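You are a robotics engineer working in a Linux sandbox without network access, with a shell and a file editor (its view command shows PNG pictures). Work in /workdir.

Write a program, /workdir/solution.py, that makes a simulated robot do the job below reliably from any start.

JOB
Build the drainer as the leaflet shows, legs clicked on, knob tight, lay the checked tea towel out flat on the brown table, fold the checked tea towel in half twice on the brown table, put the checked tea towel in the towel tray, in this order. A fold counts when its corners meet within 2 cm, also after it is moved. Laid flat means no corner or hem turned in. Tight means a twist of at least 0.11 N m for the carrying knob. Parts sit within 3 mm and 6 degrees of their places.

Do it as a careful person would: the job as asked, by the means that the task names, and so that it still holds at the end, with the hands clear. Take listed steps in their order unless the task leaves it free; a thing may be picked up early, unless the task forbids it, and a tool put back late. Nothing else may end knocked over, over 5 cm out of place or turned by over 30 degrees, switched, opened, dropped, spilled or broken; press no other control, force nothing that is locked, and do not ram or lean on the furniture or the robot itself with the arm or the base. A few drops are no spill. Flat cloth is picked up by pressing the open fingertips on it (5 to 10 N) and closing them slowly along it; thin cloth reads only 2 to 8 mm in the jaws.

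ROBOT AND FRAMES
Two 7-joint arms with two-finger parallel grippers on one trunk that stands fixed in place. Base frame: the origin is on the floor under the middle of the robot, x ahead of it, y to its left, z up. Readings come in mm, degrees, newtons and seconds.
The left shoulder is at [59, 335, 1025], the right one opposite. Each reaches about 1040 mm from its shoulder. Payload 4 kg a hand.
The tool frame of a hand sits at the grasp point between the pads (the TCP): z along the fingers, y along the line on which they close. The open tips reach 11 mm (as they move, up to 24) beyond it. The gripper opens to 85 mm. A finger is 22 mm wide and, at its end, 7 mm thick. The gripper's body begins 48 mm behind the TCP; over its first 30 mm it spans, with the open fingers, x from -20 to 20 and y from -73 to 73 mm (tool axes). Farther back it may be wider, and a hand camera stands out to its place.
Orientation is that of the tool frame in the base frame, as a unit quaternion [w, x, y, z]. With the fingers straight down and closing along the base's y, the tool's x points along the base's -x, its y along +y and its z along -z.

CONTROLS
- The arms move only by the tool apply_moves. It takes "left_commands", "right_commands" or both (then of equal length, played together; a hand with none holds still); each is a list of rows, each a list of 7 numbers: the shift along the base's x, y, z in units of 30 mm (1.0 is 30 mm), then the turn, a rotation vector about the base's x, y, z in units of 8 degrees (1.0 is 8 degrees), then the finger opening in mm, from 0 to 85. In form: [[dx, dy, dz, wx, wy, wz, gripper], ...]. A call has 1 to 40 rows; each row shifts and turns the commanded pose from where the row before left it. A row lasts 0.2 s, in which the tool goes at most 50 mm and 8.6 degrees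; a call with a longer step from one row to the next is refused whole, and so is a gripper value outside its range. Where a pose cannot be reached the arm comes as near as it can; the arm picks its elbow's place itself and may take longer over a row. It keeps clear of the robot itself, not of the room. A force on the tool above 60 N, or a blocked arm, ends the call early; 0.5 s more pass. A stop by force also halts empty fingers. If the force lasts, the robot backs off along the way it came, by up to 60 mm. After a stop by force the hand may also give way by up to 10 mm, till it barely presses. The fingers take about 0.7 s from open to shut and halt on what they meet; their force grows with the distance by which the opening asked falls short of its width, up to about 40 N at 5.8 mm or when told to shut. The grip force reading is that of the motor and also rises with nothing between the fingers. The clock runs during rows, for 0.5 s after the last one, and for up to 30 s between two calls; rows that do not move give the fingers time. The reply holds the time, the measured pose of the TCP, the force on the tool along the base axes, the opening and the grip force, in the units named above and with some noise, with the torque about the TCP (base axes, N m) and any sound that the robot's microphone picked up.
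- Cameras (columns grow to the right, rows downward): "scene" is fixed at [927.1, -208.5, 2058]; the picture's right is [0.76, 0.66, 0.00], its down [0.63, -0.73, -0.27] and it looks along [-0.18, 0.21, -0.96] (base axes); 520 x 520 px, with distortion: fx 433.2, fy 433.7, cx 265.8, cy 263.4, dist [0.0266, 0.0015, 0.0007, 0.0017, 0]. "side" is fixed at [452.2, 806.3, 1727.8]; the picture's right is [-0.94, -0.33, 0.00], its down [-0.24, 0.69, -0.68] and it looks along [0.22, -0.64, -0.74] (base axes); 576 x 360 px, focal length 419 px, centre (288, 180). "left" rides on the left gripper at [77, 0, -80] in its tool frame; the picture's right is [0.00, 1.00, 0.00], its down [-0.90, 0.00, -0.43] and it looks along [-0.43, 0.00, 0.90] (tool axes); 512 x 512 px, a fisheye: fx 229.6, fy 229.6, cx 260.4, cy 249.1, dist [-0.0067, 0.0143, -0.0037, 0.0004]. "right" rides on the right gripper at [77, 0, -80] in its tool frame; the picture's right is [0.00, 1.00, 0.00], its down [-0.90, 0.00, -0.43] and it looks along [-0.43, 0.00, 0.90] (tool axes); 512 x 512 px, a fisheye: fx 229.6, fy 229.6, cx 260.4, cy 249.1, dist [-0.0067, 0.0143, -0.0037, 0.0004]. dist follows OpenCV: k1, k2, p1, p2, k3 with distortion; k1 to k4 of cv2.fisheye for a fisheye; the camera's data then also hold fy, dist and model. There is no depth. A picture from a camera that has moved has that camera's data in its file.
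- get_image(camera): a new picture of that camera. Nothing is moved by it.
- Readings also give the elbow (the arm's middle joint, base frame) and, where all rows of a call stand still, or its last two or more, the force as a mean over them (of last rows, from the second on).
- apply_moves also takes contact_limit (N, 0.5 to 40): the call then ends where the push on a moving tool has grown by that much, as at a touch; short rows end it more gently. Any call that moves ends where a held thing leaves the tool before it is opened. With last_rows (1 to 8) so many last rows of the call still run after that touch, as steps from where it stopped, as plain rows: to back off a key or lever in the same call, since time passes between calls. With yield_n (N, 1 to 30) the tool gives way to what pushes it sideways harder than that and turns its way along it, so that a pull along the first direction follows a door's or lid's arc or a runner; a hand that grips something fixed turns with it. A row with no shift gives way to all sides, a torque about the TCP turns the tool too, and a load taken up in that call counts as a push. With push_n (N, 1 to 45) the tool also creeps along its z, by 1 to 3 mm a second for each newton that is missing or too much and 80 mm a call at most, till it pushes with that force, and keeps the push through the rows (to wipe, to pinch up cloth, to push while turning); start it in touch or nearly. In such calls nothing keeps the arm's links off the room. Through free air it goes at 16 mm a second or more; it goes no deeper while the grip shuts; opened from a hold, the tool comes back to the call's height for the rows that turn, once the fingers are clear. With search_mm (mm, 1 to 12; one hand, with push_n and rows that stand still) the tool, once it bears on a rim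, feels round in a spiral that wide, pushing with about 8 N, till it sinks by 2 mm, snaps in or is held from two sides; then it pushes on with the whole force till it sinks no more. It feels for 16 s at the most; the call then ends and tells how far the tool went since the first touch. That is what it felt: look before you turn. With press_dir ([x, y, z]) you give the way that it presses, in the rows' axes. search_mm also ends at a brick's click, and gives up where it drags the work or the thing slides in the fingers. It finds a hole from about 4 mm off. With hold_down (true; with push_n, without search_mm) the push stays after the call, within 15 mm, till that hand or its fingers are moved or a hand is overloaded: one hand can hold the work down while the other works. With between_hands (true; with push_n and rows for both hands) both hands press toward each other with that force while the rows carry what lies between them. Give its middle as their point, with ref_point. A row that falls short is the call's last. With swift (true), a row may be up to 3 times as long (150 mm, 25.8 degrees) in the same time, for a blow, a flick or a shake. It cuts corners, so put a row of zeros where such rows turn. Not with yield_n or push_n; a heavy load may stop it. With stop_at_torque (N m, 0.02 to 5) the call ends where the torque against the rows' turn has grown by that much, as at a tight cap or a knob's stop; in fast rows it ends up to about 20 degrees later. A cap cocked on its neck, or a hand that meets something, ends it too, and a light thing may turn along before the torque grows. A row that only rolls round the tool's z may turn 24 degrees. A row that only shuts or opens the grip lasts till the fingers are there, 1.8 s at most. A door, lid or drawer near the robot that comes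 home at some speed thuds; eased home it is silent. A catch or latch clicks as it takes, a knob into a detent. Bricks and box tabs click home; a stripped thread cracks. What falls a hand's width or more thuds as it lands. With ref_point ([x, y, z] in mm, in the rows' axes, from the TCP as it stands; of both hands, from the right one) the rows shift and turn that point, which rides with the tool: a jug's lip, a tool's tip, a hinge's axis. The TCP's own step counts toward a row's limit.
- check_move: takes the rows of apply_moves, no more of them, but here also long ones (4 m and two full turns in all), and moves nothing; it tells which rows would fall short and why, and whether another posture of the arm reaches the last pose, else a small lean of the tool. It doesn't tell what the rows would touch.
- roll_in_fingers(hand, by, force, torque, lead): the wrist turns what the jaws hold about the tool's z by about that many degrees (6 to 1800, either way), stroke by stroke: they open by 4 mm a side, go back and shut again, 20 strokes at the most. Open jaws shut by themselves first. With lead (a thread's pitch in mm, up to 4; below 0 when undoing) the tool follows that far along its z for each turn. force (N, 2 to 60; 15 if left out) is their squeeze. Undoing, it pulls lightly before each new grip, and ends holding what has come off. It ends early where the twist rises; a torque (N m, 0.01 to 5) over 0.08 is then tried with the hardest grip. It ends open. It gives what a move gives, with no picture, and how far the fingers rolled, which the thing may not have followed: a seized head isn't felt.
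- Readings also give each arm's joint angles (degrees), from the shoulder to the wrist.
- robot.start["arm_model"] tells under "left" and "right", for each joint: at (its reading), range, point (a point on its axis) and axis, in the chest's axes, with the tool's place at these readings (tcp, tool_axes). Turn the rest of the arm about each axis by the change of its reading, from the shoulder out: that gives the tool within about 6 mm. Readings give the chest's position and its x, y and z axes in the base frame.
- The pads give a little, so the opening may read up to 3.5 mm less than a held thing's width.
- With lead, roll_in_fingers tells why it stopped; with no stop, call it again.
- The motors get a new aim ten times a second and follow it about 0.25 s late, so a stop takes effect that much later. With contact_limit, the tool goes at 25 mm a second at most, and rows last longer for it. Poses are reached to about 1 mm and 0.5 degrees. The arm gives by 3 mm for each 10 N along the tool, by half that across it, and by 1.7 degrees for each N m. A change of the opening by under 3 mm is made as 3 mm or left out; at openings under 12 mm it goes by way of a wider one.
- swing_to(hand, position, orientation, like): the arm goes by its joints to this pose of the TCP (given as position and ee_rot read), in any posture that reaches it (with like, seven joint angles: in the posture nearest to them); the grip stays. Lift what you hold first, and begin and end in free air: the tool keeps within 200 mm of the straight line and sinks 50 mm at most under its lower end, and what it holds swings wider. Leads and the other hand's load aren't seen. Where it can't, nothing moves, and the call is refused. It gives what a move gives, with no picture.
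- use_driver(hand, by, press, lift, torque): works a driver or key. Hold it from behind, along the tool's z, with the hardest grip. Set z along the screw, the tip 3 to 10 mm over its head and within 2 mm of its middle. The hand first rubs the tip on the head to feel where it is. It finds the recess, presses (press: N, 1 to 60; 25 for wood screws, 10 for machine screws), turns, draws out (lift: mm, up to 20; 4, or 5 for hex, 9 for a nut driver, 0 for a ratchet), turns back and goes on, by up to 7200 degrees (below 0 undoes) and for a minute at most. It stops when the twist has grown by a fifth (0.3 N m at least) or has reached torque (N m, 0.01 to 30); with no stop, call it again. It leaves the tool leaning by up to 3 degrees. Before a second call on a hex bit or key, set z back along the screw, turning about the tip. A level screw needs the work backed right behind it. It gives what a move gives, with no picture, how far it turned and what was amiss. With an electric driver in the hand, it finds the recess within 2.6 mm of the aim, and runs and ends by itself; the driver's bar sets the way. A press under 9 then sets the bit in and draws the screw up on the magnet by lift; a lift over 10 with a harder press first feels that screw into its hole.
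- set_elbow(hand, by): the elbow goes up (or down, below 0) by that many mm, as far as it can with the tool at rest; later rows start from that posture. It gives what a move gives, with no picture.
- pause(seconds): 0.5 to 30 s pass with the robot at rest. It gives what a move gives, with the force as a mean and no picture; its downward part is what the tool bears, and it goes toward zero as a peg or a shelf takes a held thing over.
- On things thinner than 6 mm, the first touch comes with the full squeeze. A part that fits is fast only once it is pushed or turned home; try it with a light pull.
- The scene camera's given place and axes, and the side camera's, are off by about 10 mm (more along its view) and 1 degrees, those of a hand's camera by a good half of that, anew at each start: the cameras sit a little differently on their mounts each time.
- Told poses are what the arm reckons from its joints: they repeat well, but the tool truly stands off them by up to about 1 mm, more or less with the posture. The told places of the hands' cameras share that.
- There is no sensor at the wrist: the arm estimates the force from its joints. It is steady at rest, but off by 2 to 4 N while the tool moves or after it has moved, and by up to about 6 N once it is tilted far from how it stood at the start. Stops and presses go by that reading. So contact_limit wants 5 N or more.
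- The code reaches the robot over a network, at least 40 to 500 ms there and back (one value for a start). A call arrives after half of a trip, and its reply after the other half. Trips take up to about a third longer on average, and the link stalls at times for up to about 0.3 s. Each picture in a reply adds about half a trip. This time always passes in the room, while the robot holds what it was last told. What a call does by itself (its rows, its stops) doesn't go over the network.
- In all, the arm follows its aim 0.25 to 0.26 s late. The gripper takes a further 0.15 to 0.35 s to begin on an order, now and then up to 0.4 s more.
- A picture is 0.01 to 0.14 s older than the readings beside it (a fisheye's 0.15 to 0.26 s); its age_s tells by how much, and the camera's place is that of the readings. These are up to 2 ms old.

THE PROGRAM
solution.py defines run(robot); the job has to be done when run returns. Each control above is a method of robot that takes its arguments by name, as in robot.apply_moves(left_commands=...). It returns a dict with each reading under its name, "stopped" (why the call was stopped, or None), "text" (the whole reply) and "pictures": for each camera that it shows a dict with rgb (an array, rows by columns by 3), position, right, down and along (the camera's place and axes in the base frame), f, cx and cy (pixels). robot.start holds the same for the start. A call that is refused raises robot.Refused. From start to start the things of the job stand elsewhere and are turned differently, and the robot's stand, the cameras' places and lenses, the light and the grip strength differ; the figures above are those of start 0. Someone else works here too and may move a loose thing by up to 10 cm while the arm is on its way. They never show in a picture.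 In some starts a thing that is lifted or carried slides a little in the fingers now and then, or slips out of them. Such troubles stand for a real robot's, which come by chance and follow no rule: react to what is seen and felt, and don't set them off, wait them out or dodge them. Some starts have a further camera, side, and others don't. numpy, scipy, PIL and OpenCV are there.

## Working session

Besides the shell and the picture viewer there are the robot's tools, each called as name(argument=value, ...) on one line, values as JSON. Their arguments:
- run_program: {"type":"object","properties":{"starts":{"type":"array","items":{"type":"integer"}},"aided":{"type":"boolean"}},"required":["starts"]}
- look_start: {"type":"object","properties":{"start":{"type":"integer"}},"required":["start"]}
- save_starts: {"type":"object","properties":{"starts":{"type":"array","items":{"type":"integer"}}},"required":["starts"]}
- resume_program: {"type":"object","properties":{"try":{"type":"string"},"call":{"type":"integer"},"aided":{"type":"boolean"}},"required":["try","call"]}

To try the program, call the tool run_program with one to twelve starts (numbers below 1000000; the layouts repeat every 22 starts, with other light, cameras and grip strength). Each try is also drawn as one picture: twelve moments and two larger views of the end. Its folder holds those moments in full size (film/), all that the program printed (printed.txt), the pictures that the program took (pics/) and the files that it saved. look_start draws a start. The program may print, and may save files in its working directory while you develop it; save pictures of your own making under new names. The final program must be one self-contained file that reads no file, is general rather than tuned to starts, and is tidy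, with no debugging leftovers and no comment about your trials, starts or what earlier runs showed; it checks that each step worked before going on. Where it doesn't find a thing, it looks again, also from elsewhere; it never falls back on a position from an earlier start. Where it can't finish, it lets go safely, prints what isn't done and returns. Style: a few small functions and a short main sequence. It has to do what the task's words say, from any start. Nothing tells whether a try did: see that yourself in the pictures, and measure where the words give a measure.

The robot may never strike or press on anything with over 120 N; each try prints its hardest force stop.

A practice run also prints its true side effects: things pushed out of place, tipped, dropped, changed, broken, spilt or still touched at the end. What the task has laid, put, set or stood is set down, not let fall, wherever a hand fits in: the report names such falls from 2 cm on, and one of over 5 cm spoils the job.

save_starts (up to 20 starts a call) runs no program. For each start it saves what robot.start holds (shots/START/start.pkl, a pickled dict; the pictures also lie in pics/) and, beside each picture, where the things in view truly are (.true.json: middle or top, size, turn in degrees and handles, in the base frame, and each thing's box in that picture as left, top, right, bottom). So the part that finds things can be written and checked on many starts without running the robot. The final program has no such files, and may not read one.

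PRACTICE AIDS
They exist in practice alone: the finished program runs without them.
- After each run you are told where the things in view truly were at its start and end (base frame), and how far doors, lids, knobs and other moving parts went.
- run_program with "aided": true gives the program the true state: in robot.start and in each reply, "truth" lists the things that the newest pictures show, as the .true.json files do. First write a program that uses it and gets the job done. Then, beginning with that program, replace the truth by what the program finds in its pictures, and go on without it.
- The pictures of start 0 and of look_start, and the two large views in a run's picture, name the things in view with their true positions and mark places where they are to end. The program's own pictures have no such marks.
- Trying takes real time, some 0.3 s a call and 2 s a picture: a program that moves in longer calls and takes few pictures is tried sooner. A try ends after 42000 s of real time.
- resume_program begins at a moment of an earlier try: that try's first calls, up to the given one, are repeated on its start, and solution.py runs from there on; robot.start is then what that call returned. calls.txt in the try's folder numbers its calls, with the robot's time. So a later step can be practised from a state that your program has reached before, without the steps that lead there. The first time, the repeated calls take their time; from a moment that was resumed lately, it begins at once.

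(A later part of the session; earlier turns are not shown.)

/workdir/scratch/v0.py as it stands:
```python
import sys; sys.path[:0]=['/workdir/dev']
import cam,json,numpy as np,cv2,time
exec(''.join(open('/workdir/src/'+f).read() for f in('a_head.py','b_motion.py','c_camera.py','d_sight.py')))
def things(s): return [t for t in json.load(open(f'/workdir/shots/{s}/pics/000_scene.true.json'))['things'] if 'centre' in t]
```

```bash
cd /workdir && cat src/e_parts.py
```

```text
# ---------------------------------------------------------------- looking

def look(arms, hand, xy, z=OVER_KNOB, heading=None):
    """A picture from straight above a spot, taken with the fingertips at height z."""
    heading = bearing(xy - SHOULDER[hand][:2]) if heading is None else heading
    arms.move({hand: pose_of(hand, xy - 77 * unit(heading), z, heading)})
    return arms.picture(hand)


def search_views(hand):
    views = [(640, 330), (780, 330), (640, 130), (780, 130), (680, 480), (560, 300), (680, -60)]
    return [np.array([x, y * SIDE[hand]], float) for x, y in views]


def locate(arms, hand, slab, last=None, z=OVER_KNOB, heading=-30.0):
    """The place of a slab, seen from above it; the search begins where it was `last`."""
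    views = [(xy, z + 70) for xy in search_views(hand)]
    if last is not None:
        views = [(last[:2], z), (last[:2], z + 90), *views]
    for xy, height in views:
        pic = look(arms, hand, xy, height, heading)
        place = lying(pic, slab)
        if place is not None and np.linalg.norm(place[:2] - pic["position"][:2]) > 40:
            pic = look(arms, hand, place[:2], z, heading)
            place = lying(pic, slab)
        if place is not None and np.linalg.norm(place[:2] - pic["position"][:2]) < 70:
            place, share = fit(pic, slab, place, [0, 1, 3], (8, 4, 2))
            if share > 0.4:
                return place if last is None else np.r_[place[:3], last[3] + wrap(place[3] - last[3], 90), 0, 0]
    raise Unfinished(f"the {slab.name} is not to be found")


def calibrate(arms, hand, slab):
    """Find a slab, and from four sides of it how the hand's camera is mounted."""
    for _ in range(3):
        place = locate(arms, hand, slab, heading=-135.0 * SIDE[hand])
        pics = [look(arms, hand, place[:2] + ahead * unit(heading * SIDE[hand]), TABLE + z, heading * SIDE[hand])
                for heading, ahead, z in ((-135, -55, 130), (-45, 55, 240), (135, -55, 240), (45, -55, 130))]
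        mount, share = fit_mount(pics, slab, place)
        if share > 0.55:
            arms.mount[hand] += mount
            return place
    raise Unfinished(f"the {hand} camera's views of the {slab.name} disagree")


def find_part(arms, part, drainer):
    """The place of a loose part, and the things round it as rows of x, y, radius and top."""
    def loose(pic):
        return [(kind, place) for kind, place in standing(pic)
                if np.abs((place[:3] - drainer[:3]) @ stance(drainer))[:2].max() > 84 + kind.radius / 2]

    seen = []
    for view in ((620, 170), (620, -40), (730, 70), (550, 70), (620, -200), (780, 260), (640, 480)):
        found = loose(look(arms, "left", np.array(view, float), OVER_KNOB + 20))
        seen += found
        for rough in sorted((p for kind, p in found if kind is part), key=lambda p: -p[1]):
            close = loose(look(arms, "left", rough[:2]))
            seen += close
            for place in (p for kind, p in close if kind is part and np.linalg.norm(p - rough) < 15):
                others = [(*p[:2], kind.radius, TABLE + kind.height) for kind, p in seen
                          if np.linalg.norm(p - place) > 15]
                return place, np.array(others + bulk_of(drainer))
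    raise Unfinished(f"no {part.name} is to be found standing on the table")


def bulk_of(drainer):
    body = [(*placed(drainer, [x, y, 0])[:2], 30, drainer[2] + 28) for x in (-54, 0, 54) for y in (-54, 0, 54)]
    return body + [(*placed(drainer, peg)[:2], 12, TABLE + 82) for peg in PEGS]


# ---------------------------------------------------------------- handling parts

def opening_for(part):
    return 2 * part.radius + 16


def holds(arms, part):
    return abs(arms.width("left") - 2 * part.radius + 0.5) < 3.5


def room(points, obstacles):
    """The least distance of points from upright cylinders."""
    beside = np.linalg.norm(points[:, None, :2] - obstacles[:, :2], axis=2) - obstacles[:, 2]
    return np.maximum(beside, points[:, None, 2] - obstacles[:, 3]).min()


def hand_points(pose, opening):
    sections = ((0, 11, 8), (20, 11, 11), (38, 12, 14), (50, 18, 30), (62, 18, 46), (75, 20, 60), (100, 20, 60))
    points = [(x, share * min(73, opening / 2 + out), -back) for back, thick, out in sections
              for x in (-thick, thick) for share in (-1, -0.7, 0.7, 1)]
    points += [(x, y, -back) for x, back in ((-42, 104), (45, 102), (70, 92), (97, 100)) for y in (-20, 0, 20)]
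    return pose[:3] + turn_of(pose).apply(points)


def grasp_pose(part, place, obstacles):
    """The grasp that keeps clearest of the neighbours, upright if there is one in reach."""
    def pose(heading, lean):
        slope = np.tan(np.radians(lean))
        ahead = slope * min(part.height - part.grip, 20) / 2 * unit(heading)
        z = TABLE + max(part.grip, 1 + 11 * abs(slope))
        return np.array([*(place[:2] + ahead), z, heading + 180, *(lean * unit(heading))])

    def merit(pose):
        lean = np.linalg.norm(pose[4:])
        clear = min(12, room(hand_points(pose, opening_for(part)), obstacles))
        return clear - 4 * (lean > 0) - 0.1 * lean - 0.01 * abs(pose[3] - 170)

    outward = bearing(place[:2] - SHOULDER["left"][:2])
    poses = [pose(outward + turn, lean) for turn in range(-150, 141, 10) for lean in (0, 8, -8, 15, -15, 22, 30, 40)]
    return max((p for p in poses if reach_needed("left", raised(p, OVER_CUPS + part.grip)) < REACH),
               key=merit, default=None)


def lower(arms, goal, early):
    """Go over a pose and down to it, feeling for a touch from `early` mm above; gives the height that is left."""
    arms.move({"left": [raised(goal, arms.aim["left"][2]), shifted(goal, z=early)]})
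    arms.move({"left": shifted(goal, z=-10)}, step=4, contact_limit=7)
    return arms.aim["left"][2] - goal[2]


def release(arms, opening, z=OVER_KNOB):
    arms.fingers(["left"], [opening])
    rise(arms, z)


def rise(arms, z):
    pose = arms.aim["left"]
    arms.move({"left": [shifted(pose, z=15), raised(shifted(pose, z=15), z)]})


def set_aside(arms, part, grasp, obstacles):
    """Stand the held part on a free spot of the table that the upright hand reaches."""
    def merit(pose):
        body = np.c_[pose[:2] + part.radius * unit(np.arange(0, 360, 45)).T, np.full(8, TABLE)]
        return min(30, room(np.r_[body, hand_points(pose, opening_for(part))], obstacles)) + pose[1] / 100

    spots = grid((545, 30), (650, 230), grasp[2], 12).reshape(-1, 3)
    lower(arms, max((np.r_[spot, grasp[3:]] for spot in spots), key=merit), 12)
    release(arms, opening_for(part), OVER_CUPS)


def pick_up(arms, part, drainer):
    """End with a part in the upright left hand, above the others; gives the things round it."""
    for _ in range(6):
        place, obstacles = find_part(arms, part, drainer)
        grasp = grasp_pose(part, place, obstacles)
        if grasp is None:
            raise Unfinished(f"a {part.name} is out of reach")
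        arms.move({"left": [raised(grasp, OVER_CUPS + 20), raised(grasp, TABLE + part.height + 30)]}, opening_for(part))
        pic = arms.picture("left")
        now = fit(pic, part, place, [0, 1], (4, 2))[0]
        still_there = np.linalg.norm(now - place) < 5 and contrast(pic, part, now[:3]) > 0.4 * part.contrast
        if still_there and arms.move({"left": grasp}, step=15):
            arms.fingers(["left"], [0])
        if not holds(arms, part):
            release(arms, opening_for(part), OVER_CUPS + 20)
            continue
        rise(arms, OVER_CUPS + part.grip)
        if holds(arms, part) and not grasp[4:].any():
            return obstacles
        if holds(arms, part):
            set_aside(arms, part, grasp, obstacles)
    raise Unfinished(f"a {part.name} could not be picked up")


# ---------------------------------------------------------------- the drainer

PEGS = [(68, 68, 0), (68, -68, 0), (-68, 68, 0), (-68, -68, 0)]
HOLES = [(34, 34, -72), (34, -34, -72), (-34, 34, -72), (-34, -34, -72)]


def put_on(arms, part, slab, drainer, seat, depth, force):
    """Fetch a part and bring it down on its seat, a point of the slab; ends holding it there."""
    heading = drainer[3] + (wrap(bearing(seat), 180) if part is CUP else -30)
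    for _ in range(3):
        obstacles = pick_up(arms, part, drainer)
        for _ in range(3):
            drainer[:] = locate(arms, "left", slab, drainer, OVER_KNOB + part.grip, heading)
            if not holds(arms, part):
                break
            goal = np.r_[placed(drainer, seat) + [0, 0, part.grip], heading + 180, 0, 0]
            if lower(arms, goal, depth + 10) > min(3, depth / 2):
                arms.fingers(["left"], [0] * 10, push_n=force, search_mm=4)
            if holds(arms, part) and (arms.heard("snap") or arms.aim["left"][2] - goal[2] < min(3, depth / 2)):
                return
            rise(arms, OVER_KNOB + part.grip)
        else:
            set_aside(arms, part, pose_of("left", (0, 0), TABLE + part.grip), obstacles)
    raise Unfinished(f"a {part.name} does not go into its place")


def height_at(arms, xy, expected):
    """How far the top of what stands at a spot is above the expected height, by touch."""
    arms.fingers(["left"], [0])
    return lower(arms, np.r_[xy, expected, arms.aim["left"][3], 0, 0], 14)


def click_leg_on(arms, base, peg):
    put_on(arms, LEG, BASE, base, peg, 12, 45)
    if not arms.heard("snap"):
        arms.fingers(["left"], [0] * 10, push_n=45)
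    clicked, xy = arms.heard("snap"), arms.aim["left"][:2].copy()
    release(arms, opening_for(LEG), OVER_CUPS)
    if not clicked:
        height_at(arms, xy, base[2] + LEG.height)
        arms.fingers(["left"], [0] * 12, push_n=45)
        clicked = arms.heard("snap")
        rise(arms, OVER_CUPS)
        if not clicked and abs(height_at(arms, xy, base[2] + LEG.height)) > 1.5:
            raise Unfinished("a leg does not click on")
        rise(arms, OVER_CUPS)


def carrying(pose, place, goal):
    """The pose that brings a thing, held at `place` in `pose`, to `goal`."""
    turn = np.r_[0, 0, 0, wrap(goal[3] - place[3], 90), 0, 0]
    return np.r_[goal[:3] + placed(turn, pose[:3] - place[:3]), pose[3] + turn[3], placed(turn, [*pose[4:], 0])[:2]]


def put_plate_on(arms, base):
    boss = Part("plate", None, None, 11, 20, 10, None)
    for _ in range(4):
        base[:] = locate(arms, "left", BASE, base, heading=base[3] - 30)
        plate = locate(arms, "left", PLATE, heading=0.0)
        grasp = np.r_[plate[:2] + [1, 0], TABLE + boss.grip, 180, 18, 0]
        arms.move({"left": [raised(grasp, OVER_CUPS + 20), shifted(grasp, z=60)]}, 42)
        now, share = fit(arms.picture("left"), PLATE, plate, [0, 1, 3], (4, 2))
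        if share > 0.3 and np.linalg.norm(now - plate) < 4 and arms.move({"left": grasp}, step=15):
            arms.fingers(["left"], [0])
        if not holds(arms, boss):
            release(arms, 42, OVER_CUPS + 20)
            continue
        seat = np.r_[base[:2], SEATED_PLATE.top, base[3], 0, 0]
        over = shifted(seat, z=45)
        rise(arms, OVER_CUPS + boss.grip)
        arms.move({"left": carrying(grasp, plate, over)})
        for twist in (0, 0.6, -0.6):
            held, share = fit(arms.picture("left"), PLATE, over, [0, 1, 2, 3], (12, 6, 3, 2))
            if share < 0.25 or not holds(arms, boss):
                break
            before = arms.aim["left"].copy()
            goal = carrying(before, held, seat + [0, 0, 0, twist, 0, 0])
            if lower(arms, goal, 18) > 3:
                arms.fingers(["left"], [0] * 10, push_n=10, search_mm=3, press_dir=[0, 0, -1])
            if holds(arms, boss) and abs(arms.aim["left"][2] - goal[2]) < 3:
                release(arms, 36)
                return locate(arms, "left", SEATED_PLATE, seat, heading=seat[3] - 30)
            arms.move({"left": [raised(arms.aim["left"], before[2]), before]})
        if holds(arms, boss):
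            lower(arms, grasp, 12)
        release(arms, 42, OVER_CUPS + 20)
    raise Unfinished("the plate does not go on the legs")


def screw_knob_on(arms, plate):
    put_on(arms, KNOB, SEATED_PLATE, plate, (0, 0, 22), 3, 8)
    xy = arms.aim["left"][:2].copy()
    arms.fingers(["left"], [0] * 3, push_n=5)
    for _ in range(4):
        arms.take(arms.robot.roll_in_fingers(hand="left", by=1440, force=20, torque=0.18, lead=1.25))
        arms.opening["left"] = arms.width("left")
        if "torque" in (arms.reply["stopped"] or ""):
            break
    else:
        raise Unfinished("the knob does not get tight")
    rise(arms, OVER_KNOB + 10)
    if abs(height_at(arms, xy, plate[2] + 14 + KNOB.height)) > 2.5:
        raise Unfinished("the knob is not screwed down")
    rise(arms, OVER_KNOB + 10)


def build_drainer(arms):
    arms.move({"right": pose_of("right", (500, -480), 1000, 135)})
    base = calibrate(arms, "left", BASE)
    for peg in PEGS:
        click_leg_on(arms, base, peg)
    plate = put_plate_on(arms, base)
    put_on(arms, RING, SEATED_PLATE, plate, (0, 0, 0), 14, 8)
    release(arms, opening_for(RING) - 6)
    screw_knob_on(arms, plate)
    for hole in HOLES:
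        put_on(arms, CUP, SEATED_PLATE, plate, hole, 72, 8)
        release(arms, opening_for(CUP) - 6)
```

```bash
cd /workdir && cat dev/trace.py dev/exp6.py lg.sh && cat scratch/v1.py
```

```text
# ---------------------------------------------------------------- DEV ONLY
import functools, json, traceback
LOG = open("log.txt", "w"); DEPTH = [0]; STATE = {'pics': 0, 'truth': {}}
def fmt(x):
    if isinstance(x, (Part, Slab)): return x.name
    if isinstance(x, np.ndarray): return str(np.round(x, 1).tolist()).replace(' ', '') if x.size < 30 else '<%d>' % x.size
    if isinstance(x, (float, np.floating)): return '%.2f' % x
    if isinstance(x, (tuple, list)): return '(' + ','.join(map(fmt, x)) + ')'
    if isinstance(x, dict): return '{' + ','.join('%s:%s' % (k, fmt(v)) for k, v in x.items()) + '}' if 'rgb' not in x else 'pic'
    return '' if isinstance(x, Arms) else str(x)
def log(*a): print(' ' * DEPTH[0] + ' '.join(map(fmt, a)), file=LOG, flush=True)
def traced(name):
    f = globals()[name]
    @functools.wraps(f)
    def g(*a, **k):
        log('>', name, *a, k or ''); DEPTH[0] += 1
        try: r = f(*a, **k)
        finally: DEPTH[0] -= 1
        if r is not None: log('<', name, r)
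        return r
    globals()[name] = g
def valued(name):
    f = globals()[name]
    def g(*a, **k):
        r = f(*a, **k); log('=', name, r); return r
    globals()[name] = g
class Spy:
    def __init__(s, robot): s.r = robot; s.start = robot.start; s.Refused = robot.Refused; s.n = 0; s.t = 0
    def __getattr__(s, name):
        def call(**k):
            r = getattr(s.r, name)(**k); s.n += 1; s.t = r.get('time') or s.t
            if name == 'get_image':
                STATE['pics'] += 1; T = r.get('truth') or []
                log('#%d' % s.n, 'pic', STATE['pics'], k['camera'])
                for t in T:
                    if 'own_corners' in t and STATE.get('cloth'): log('   towel', np.int32(t['own_corners']).tolist(), 'top', t['top_z'], str(t.get('lies_open')))
                json.dump(T, open('truth%03d.json' % STATE['pics'], 'w'))
            elif name != 'pause':
                extra = [l[:110] for l in r['text'].split('\n') if l and not l.startswith(('time', 'left_', 'right_', 'chest', 'stopped', '(left joints', '(right joints'))]
                opts = {a: b for a, b in k.items() if 'commands' not in a}
                for h in HANDS:
                    if h + '_commands' in k or k.get('hand') == h:
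                        log('#%d' % s.n, '%.0fs' % s.t, h[0], np.array(r[h + '_position']), 'w', r[h + '_width'], 'F', np.array(r[h + '_contact_force']), opts or '', (r['stopped'] or '')[:130].replace('the force on the tool changed by as much as was asked; the commanded pose now lies on the row', 'TOUCH'), extra or '')
            return r
        return call
def guarded(robot, body):
    robot = Spy(robot)
    try: body(Arms(robot))
    except Unfinished as e: print('UNFINISHED', e); log('UNFINISHED', e)
    except Exception as e: print('ERROR', repr(e)[:150]); log(traceback.format_exc())
    print('t', robot.t)
for n in 'locate calibrate find_part set_aside pick_up put_on height_at click_leg_on put_plate_on screw_knob_on'.split(): traced(n)
for n in 'fit_mount lying grasp_pose lower carrying'.split(): valued(n)
_fit = fit
def fit(pic, thing, place, free, reaches):
    r = _fit(pic, thing, place, free, reaches)
    if reaches != (3, 2): log('= fit', thing, np.array(place, float), r, contrast(pic, thing, r[0][:3]) if isinstance(thing, Part) else '')
    return r
_standing = standing
def standing(pic):
    r = _standing(pic); log('= standing', [(k, p[:2]) for k, p in r]); return r
def run(robot):
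    def body(arms):
        build_drainer(arms)
        calibrate(arms, 'right', TRAY)
    guarded(robot, body)
# lg.sh RUN START [from] [to]
grep -v "^ *towel ((788\| pic [0-9]" /workdir/runs/$1_start$2/log.txt | sed -E "s/\((left|right) joints allow[^)]*\)?//; s/\((left|right) j[^)]*$//; s/stopped in row [0-9]+ \((left|right) hand\)://; s/; the commanded pose is now the measured one//; s/,0.0,0.0\]/]/g; s/\.0([],])/\1/g; s/ +$//"
exec(open('/workdir/scratch/v0.py').read())
import glob,re
def mount_of(run,s):
    m=re.findall(r'= fit_mount \(\[([^\]]*)\]',open(f'/workdir/runs/{run}_start{s}/log.txt').read()); return [np.array(eval(x)) for x in m]
def pic_of(run,s,call):
    f=sorted(x for x in glob.glob(f'/workdir/runs/{run}_start{s}/pics/*.png') if '/000_' not in x)[calls(run,s).index(call)]; p=cam.load(f); m=mount_of(run,s)
    k=0 if 'left' in f else 1
    if len(m)>k: p=remounted(p,m[k])
    p.update(tints(p)); return p
def grey(f): return np.repeat(np.uint8(np.clip(np.nan_to_num(f),0,1)*255)[...,None],3,2)
def truth_of(run,s,call):
    n=re.search(r'#%d pic (\d+)'%call,open(f'/workdir/runs/{run}_start{s}/log.txt').read()).group(1); return json.load(open(f'/workdir/runs/{run}_start{s}/truth{int(n):03d}.json'))
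def calls(run,s): return [int(x) for x in re.findall(r'#(\d+) pic',open(f'/workdir/runs/{run}_start{s}/log.txt').read())]
```

```bash
cd /workdir && cat dev/dbg.py dev/exp3.py
```

```text
# ---------------------------------------------------------------- DEV ONLY
import pickle, time
LOG = open("log.txt", "w")
def log(*a):
    print(*[np.round(x, 1).tolist() if isinstance(x, (np.ndarray, float)) else x for x in a], file=LOG, flush=True)
def show(A, tag, hands=HANDS):
    r = A.reply
    extra = [l[:90] for l in r['text'].split('\n') if not l.startswith(('time', 'left_', 'right_', 'chest', 'left j', 'right j', 'stopped'))]
    for h in hands:
        log(tag, h[0], 't', r.get('time'), A.pose(h), 'F', r[h + '_contact_force'], 'w', r[h + '_width'], r[h + '_finger_force'], 'j7', r[h + '_joint angles'][6], (r['stopped'] or '')[:70], extra or '')
def truth(A, cam='scene'):
    return A.robot.get_image(camera=cam)['truth']
def towel(A, tag=''):
    for cam in ('scene', 'side', 'left', 'right'):
        for t in truth(A, cam):
            if 'checked' in t['name']:
                log(tag, 't', A.reply.get('time'), np.int32(t['own_corners']).tolist(), 'open', str(t['lies_open']), 'top', t['top_z'])
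                return np.array(t['own_corners'], float)
def snap(A, cam, name):
    pic = A.picture(cam)
    pickle.dump(pic, open(name + '.pkl', 'wb'))
    return pic
BASES = [(610,358),(622,393),(617,394),(618,369),(598,336),(610,387),(621,420),(601,355),(610,360),(615,342),(613,371),(612,368),(621,352),(627,373),(608,363),(622,400),(618,418),(616,348),(614,362),(614,406),(614,421),(614,411)]
def layout(robot):
    b = [t for t in robot.start['truth'] if t['name'] == 'drainer base'][0]['centre'][:2]
    return int(np.argmin(np.linalg.norm(np.array(BASES) - b, axis=1)))
def clear_table(A):
    names = ('cutlery cup', 'drainer leg', 'carrying knob', 'marker ring')
    home = {h: pose_of(h, (474, 230 * SIDE[h]), 936, 0, (10, 0)) for h in HANDS}
    A.move(home, swift=True, step=100, turn=24)
    def job(h, t):
        x, y, _ = t['centre']
        az = bearing(np.array([x - 59, y - 335 * SIDE[h]])); lean = max(0, (np.hypot(x - 59, y - 335 * SIDE[h]) - 660) / 5)
        z = {98: 822, 66: 790, 9: 743}[int(max(t['size'][2], 9))] if t.get('tilt', 0) < 30 else 743; w = min(85, t['size'][0] + 18)
        g = pose_of(h, (x, y), z, az * (lean > 0), unit(az) * lean); up = shifted(g, z=861 - g[2] + (45 if z > 800 else 0))
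        out = up.copy(); out[0] = 430; out[1] = SIDE[h] * max(y * SIDE[h], 110)
        a = A.aim[h]
        tr = [(a + (up - a) * s, w) for s in (.25, .5, .75, 1)] + [(up + (g - up) * s, w) for s in (.4, .8, 1, 1)] + [(g, 0)] * 3 + [(g + (up - g) * s, 0) for s in (.5, 1)]
        return tr + [(up + (out - up) * s, 0) for s in (.33, .66, 1, 1)] + [(out, w + 5)]
    T = [t for t in A.robot.start['truth'] if t['name'] in names]
    for sweep in range(3):
        for group in ([t for t in T if t['name'] == names[0]], [t for t in T if t['name'] != names[0]]):
            group.sort(key=lambda t: -t['centre'][1])
            while group:
                a = group.pop(0); far = [t for t in group if a['centre'][1] - t['centre'][1] > 175 and t['centre'][1] < 90 and a['centre'][1] > -60]
                if far:
                    group.remove(far[0]); A.play({'left': job('left', a), 'right': job('right', far[0])}, swift=True)
                else:
                    h = 'left' if a['centre'][1] > 20 else 'right'; o = 'right' if h == 'left' else 'left'; tr = job(h, a); b = A.aim[o].copy()
                    A.play({h: tr, o: [(b + (home[o] - b) * min(1, (i + 1) / 3), A.opening[o]) for i in range(len(tr))]}, swift=True)
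        T = [t for t in truth(A) if t['name'] in names and t['centre'][2] > 735 and t['centre'][0] > 495]
        log('left over', A.reply['time'], [(t['name'], t['centre']) for t in T])
        if not T: break

def redness(pic, G):
    im = ndimage.gaussian_filter(sample(pic, G), (.7, .7, 0)) + 4
    a, b = np.log(im[..., 0] / im[..., 1]), np.log(im[..., 1] / im[..., 2])
    d = a - 1.5 * b
    wood = (a > .15) & (b > .15) & (a < .75) & (np.abs(d + .2) < .4)
    return np.where((a + b > .25) & (im[..., 0] > 45), d - np.median(d[wood]), 0)
def towel_mask(pics, z):
    G = grid((440, -560), (1100, 560), z, 2)
    m = np.where(G[..., 1] > -20, redness(pics[0], G), redness(pics[1], G)) > .42
    m = cv2.morphologyEx(cv2.morphologyEx(m.astype(np.uint8), cv2.MORPH_OPEN, disc(1)), cv2.MORPH_CLOSE, disc(7))
    lab, n = ndimage.label(ndimage.binary_fill_holes(m))
    return G[..., :2], lab == 1 + np.argmax(ndimage.sum(m, lab, range(1, n + 1)))

def on_cloth(h, xy, heading, lean=0, z=0):
    p = pose_of(h, xy, TABLE + z, heading, unit(heading) * lean, heading)
    return shifted(p, z=11 * np.sin(np.radians(np.linalg.norm(p[4:]))))
def pinch(A, P, w, f=8, tag='', rows=6):
    P = {h: shifted(p, z=3 - tip_loss(w)) for h, p in P.items()}
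    A.move({h: [shifted(A.aim[h], z=max(0, 815 - A.aim[h][2])), shifted(p, z=70), shifted(p, z=20), shifted(p, z=6), p] for h, p in P.items()}, opening=w)
    A.fingers(list(P), [w] * 3 + list(np.linspace(w, 0, rows + 1)[1:]) + [0], **(dict(push_n=f, press_dir=[0, 0, -1]) if f else {}))
    A.move({h: shifted(A.aim[h], z=20) for h in P}, step=10)
    log(tag, 't', A.reply['time'], 'w', w, 'f', f, [(h[0], np.int32(p[:2]).tolist(), np.int32(p[3:]).tolist(), A.width(h)) for h, p in P.items()], (A.reply['stopped'] or '')[:60])
    return [A.width(h) for h in P]
def look(A, name, z=742):
    A.move({h: [shifted(A.aim[h], z=max(0, 840 - A.aim[h][2])), pose_of(h, (594, SIDE[h] * 150 - 20), 996, 0, (10, 0))] for h in HANDS}, opening=85)
    return (*towel_mask([snap(A, h, name + h) for h in HANDS], z), towel(A, name))
def best_spot(XY, mask, aim, closing, w, margin):
    room = ndimage.distance_transform_edt(mask) * 2
    d = closing * (w / 2 + 4) / 2
    ok = np.minimum(ndimage.shift(room, d, order=1), ndimage.shift(room, -d, order=1)) >= margin
    ok &= (XY[..., 0] > 512) & (XY[..., 1] > -300 + w / 2 + 14)
    return XY[ok][np.argmax(XY[ok] @ aim)]
def stretch(A, most=520):
    gap = A.aim['left'][1] - A.aim['right'][1]
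    A.move({h: shifted(A.aim[h], y=(most - gap) / 2 * SIDE[h]) for h in HANDS}, step=5, contact_limit=5)
    gap = A.aim['left'][1] - A.aim['right'][1]; log('gap', gap, [A.width(h) for h in HANDS])
    return gap
def let_go(A, hands, w, spread=0, press=0):
    push = dict(push_n=press, press_dir=[0, 0, -1]) if press else {}
    if press: A.fingers(hands, [0] * 2, **push)
    if spread: A.play({h: [(shifted(A.aim[h], y=SIDE[h] * spread * s), w * s) for s in (.2, .4, .6, .8, 1, 1)] for h in hands}, **push)
    else: A.fingers(hands, [w])
    A.move({h: [shifted(A.aim[h], z=15), shifted(A.aim[h], z=70)] for h in hands}, step=30)
def corner_pinch(A, XY, mask, side, P):
    (_, _), (a, b), ang = cv2.minAreaRect(XY[mask].astype(np.float32))
    head = float(np.clip(wrap(ang + (90 if a > b else 0), 180), -30, 30)); v = unit(head); u = unit(head + 90); w = P['w']
    for extra in (0, 8):
        xy = {h: best_spot(XY, mask, SIDE[h] * u + side * v, u, w, P['m'] + extra) for h in HANDS}
        if min(pinch(A, {h: on_cloth(h, xy[h], head, 12) for h in HANDS}, w + extra, tag='corners')) > .8: return True
        A.move({h: shifted(A.aim[h], z=-12) for h in HANDS}); let_go(A, HANDS, w + 10)
def lay(A, side, P, heads=(0, 0), half=185):
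    def at(x, z, lean): return {h: pose_of(h, (x, -22 + SIDE[h] * half), z, hd, (lean, 0)) for h, hd in zip(HANDS, heads)}
    def through(*way, **k): A.move({h: [p[h] for p in way] for h in HANDS}, **k)
    A.move({h: shifted(A.aim[h], z=80) for h in HANDS})
    through(at(760, 1150, 35) if side < 0 else at(640, 1150, 20))
    half = (stretch(A) - 6) / 2
    if side < 0:
        through(at(900, 1170, 55)); A.fingers(HANDS, [0] * 2); towel(A, 'hang')
        through(at(870, 1120, 52), at(790, 1075, 45), at(560, 830, 25), at(475, 765, 20), step=30); let_go(A, HANDS, 30)
    else:
        through(at(455, 1150, 10)); A.fingers(HANDS, [0] * 2); towel(A, 'hang')
        through(at(455, 1040, 10), at(500, 950, 10), at(720, 810, 15), at(845, 760, 24), at(875, 748, 24), step=30); let_go(A, HANDS, P['wr'], P['spread'], P['press'])
def flat(C):
    if C is None: return False
    s = [np.linalg.norm(C[i] - C[i - 1]) for i in range(4)]; d = [np.linalg.norm(C[0] - C[2]), np.linalg.norm(C[1] - C[3])]
    log('sides', np.array(s), np.array(d))
    return min(d) > 600 and C[:, 2].max() < 756
def spread_of(E): return None if E is None else np.array([np.linalg.norm(E[i] - E[j]) for i in range(4) for j in range(i)])
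def run(robot):
    k = layout(robot); A = Arms(robot)
    keys = 'first spot h0 h1 z w0 f0  w m wr spread press  w1 in1 w2 carry rim'.split()
    P = dict(zip(keys, {
        0: ('Z', (792, -75), -35, 45, 0, 32, 8,   32, 12, 44, 20, 7, 36, 14, 60, 'edge', 1),
        1: ('Z', (795, -110), -35, 45, 0, 32, 8,  32, 12, 36, 16, 7, 40, 16, 70, 'top', 0),
        2: ('Z', (785, -75), 15, 105, 0, 32, 8,   32, 12, 50, 25, 5, 36, 18, 50, 'top', 1),
        3: ('Y', (781, -22), 45, 135, 9, 36, 0,   32, 12, 44, 20, 7, 36, 14, 60, 'edge', 0),
        5: ('Y', (768, -7), 45, 135, 6, 50, 0,    32, 12, 40, 20, 5, 40, 12, 70, 'top', 1),
        6: ('Y', (772, -11), 45, 135, 1, 60, 0,   36, 12, 44, 20, 7, 32, 16, 60, 'edge', 1),
        13: ('Y', (781, -22), 45, 135, 0, 36, 8,  32, 10, 44, 20, 7, 36, 14, 50, 'top', 0),
        14: ('X1', (815, -95), -30, 60, 0, 32, 8, 32, 12, 44, 20, 7, 36, 14, 60, 'top', 1),
        15: ('X2', (805, -85), -30, 60, 0, 32, 8, 32, 12, 40, 18, 6, 40, 14, 70, 'edge', 0),
        16: ('Y', (775, -24), 10, 100, 4, 40, 0,  32, 12, 44, 20, 7, 36, 14, 60, 'top', 1),
        19: ('Z', (785, -75), 15, 0, 0, 32, 8,    32, 12, 44, 20, 7, 36, 14, 60, 'edge', 1)}[k])); log(P)
    clear_table(A)
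    A.move({h: pose_of(h, (650, SIDE[h] * 170), 900, 0, (10, 0)) for h in HANDS})
    L = on_cloth('left', (794, 104), -15, 20); R = on_cloth('right', P['spot'], P['h0'], 12, P['z'])
    if P['first'] != 'X1':
        pinch(A, {'left': L}, 32, tag='c3'); A.move({'left': A.aim['left'] + [0, 10, 0, 0, 0, -28]})
    if pinch(A, {'right': R}, P['w0'], P['f0'], 'flap')[0] < .8:
        let_go(A, ['right'], 40); pinch(A, {'right': on_cloth('right', (781, -22), 45, 12, 4)}, 40, 4, 'flap again')
    towel(A, 'held'); snap(A, 'right', 'held')
    if P['first'][0] == 'X':
        way = {'right': [shifted(A.aim['right'], z=50), pose_of('right', (720, -170), 810, P['h1'], (10, 0)), pose_of('right', (600, -200), 750, P['h1'])]}
        if P['first'] == 'X2': way['left'] = [shifted(A.aim['left'], z=30), pose_of('left', (720, 130), 800, 0, (10, 0)), pose_of('left', (560, 150), 750, 0)]
        A.move(way, step=30); let_go(A, list(way), 40)
        XY, mask, C = look(A, 'o0')
        if not corner_pinch(A, XY, mask, -1, P): return
        lay(A, -1, P, half=170)
    else:
        A.move({'right': A.aim['right'] + [0, -60, 50, 20, 0, 0]})
        lay(A, -1, P, (0, P['h1']), 170)
    XY, mask, C = look(A, 'o1')
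    if not corner_pinch(A, XY, mask, 1, P): return
    lay(A, 1, P)
    XY, mask, C = look(A, 'o2')
    if not flat(C): return
    near, far = [sorted(p, key=lambda i: -C[i, 1]) for p in sorted([(0, 1), (2, 3)], key=lambda p: C[list(p), 0].sum())]
    M = {h: (C[i, :2] + C[j, :2]) / 2 for h, i, j in zip(HANDS, near, far)}; u = M['left'] - M['right']; u /= np.linalg.norm(u)
    for extra in (0, 10):
        if min(pinch(A, {h: on_cloth(h, M[h] - SIDE[h] * u * (P['in1'] + extra), bearing(-SIDE[h] * u)) for h in HANDS}, P['w1'] + extra, tag='fold1')) > .8: break
        A.move({h: shifted(A.aim[h], z=-15) for h in HANDS}); let_go(A, HANDS, P['w1'] + 10)
    half = np.linalg.norm(M['left'] - M['right']) / 2 - P['in1'] - extra
    def at(x, z): return {h: pose_of(h, (x, -22 + SIDE[h] * half), z, -90 * SIDE[h]) for h in HANDS}
    def through(*way, **k): A.move({h: [p[h] for p in way] for h in HANDS}, **k)
    through(at(680, 850), at(620, 960), at(460, 960), step=30); towel(A, 'f1 hang')
    through(at(460, 830), at(520, 785), at(690, 760), at(705, 750), step=25); let_go(A, HANDS, 16)
    XY, mask, D = look(A, 'f1')
    if D is None: return
    log('fold1 err', np.array([D[i] - D[j] for i, j in zip(near, far)]))
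    ends = [(D[i, :2] + D[j, :2]) / 2 for i, j in zip(near, far)]; u = ends[0] - ends[1]; u /= np.linalg.norm(u); v = unit(bearing(u) - 90)
    mid = (ends[0] + ends[1]) / 2 + v * 91; h = 'right'
    A.move({'left': pose_of('left', (470, 380), 1010, 0, (10, 0))})
    for w, f in ((P['w2'], 8), (80, 12)):
        if pinch(A, {h: on_cloth(h, mid, bearing(v), 0, 1)}, w, f, 'fold2', rows=8)[0] > 2.8 or f > 10: break
        A.move({h: shifted(A.aim[h], z=-15)}); let_go(A, [h], w)
    def at(x, y, z, head=90): return pose_of(h, (x, y), z, head)
    A.move({h: [at(*mid, 880, bearing(v)), at(*mid, 1020, bearing(v))]}, step=30); towel(A, 'f2 hang')
    A.move({h: at(460, -150, 1020)}, step=30, turn=6); A.fingers([h], [0] * 2); snap(A, 'side', 'f2hang')
    A.move({h: [at(460, -150, 870), at(530, -150, 800), at(750, -150, 765), at(770, -150, 753)]}, step=25); let_go(A, [h], 20)
    XY, mask, E = look(A, 'f2'); log('fold2 spread', spread_of(E))
    A.move({'left': pose_of('left', (470, 380), 1010, 0, (10, 0))})
    pts = XY[mask]; x0 = np.percentile(pts[:, 0], 99); y0 = np.median(pts[pts[:, 0] > x0 - 60, 1])
    for w, f, back in ((60, 8, {'edge': 18, 'top': 42}[P['carry']]), (60, 12, 50)):
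        if pinch(A, {h: pose_of(h, (x0 - back, y0), TABLE + 4, 90)}, w, f, 'carry', rows=8)[0] > 5 or f > 10: break
        A.move({h: shifted(A.aim[h], z=-15)}); let_go(A, [h], w)
    A.move({h: [at(x0 - 90, y0, 900), at(x0 - 180, y0, 1040), at(520, -420, 1040)]}, step=30); towel(A, 'carry hang'); snap(A, 'side', 'carryhang'); log('w', A.width(h))
    way = [at(490, -420, 940), at(580, -420, 840)] if P['rim'] else [at(570, -420, 1020), at(620, -420, 975)]
    A.move({h: way + [at(780, -420, 790), at(815, -420, 762)]}, step=25); show(A, 'in tray', [h]); let_go(A, [h], 30)
    A.move({h: pose_of(h, (594, -420), 996, 0, (10, 0))}, opening=85); snap(A, h, 'end')
    log('end spread', spread_of(towel(A, 'end')))
```

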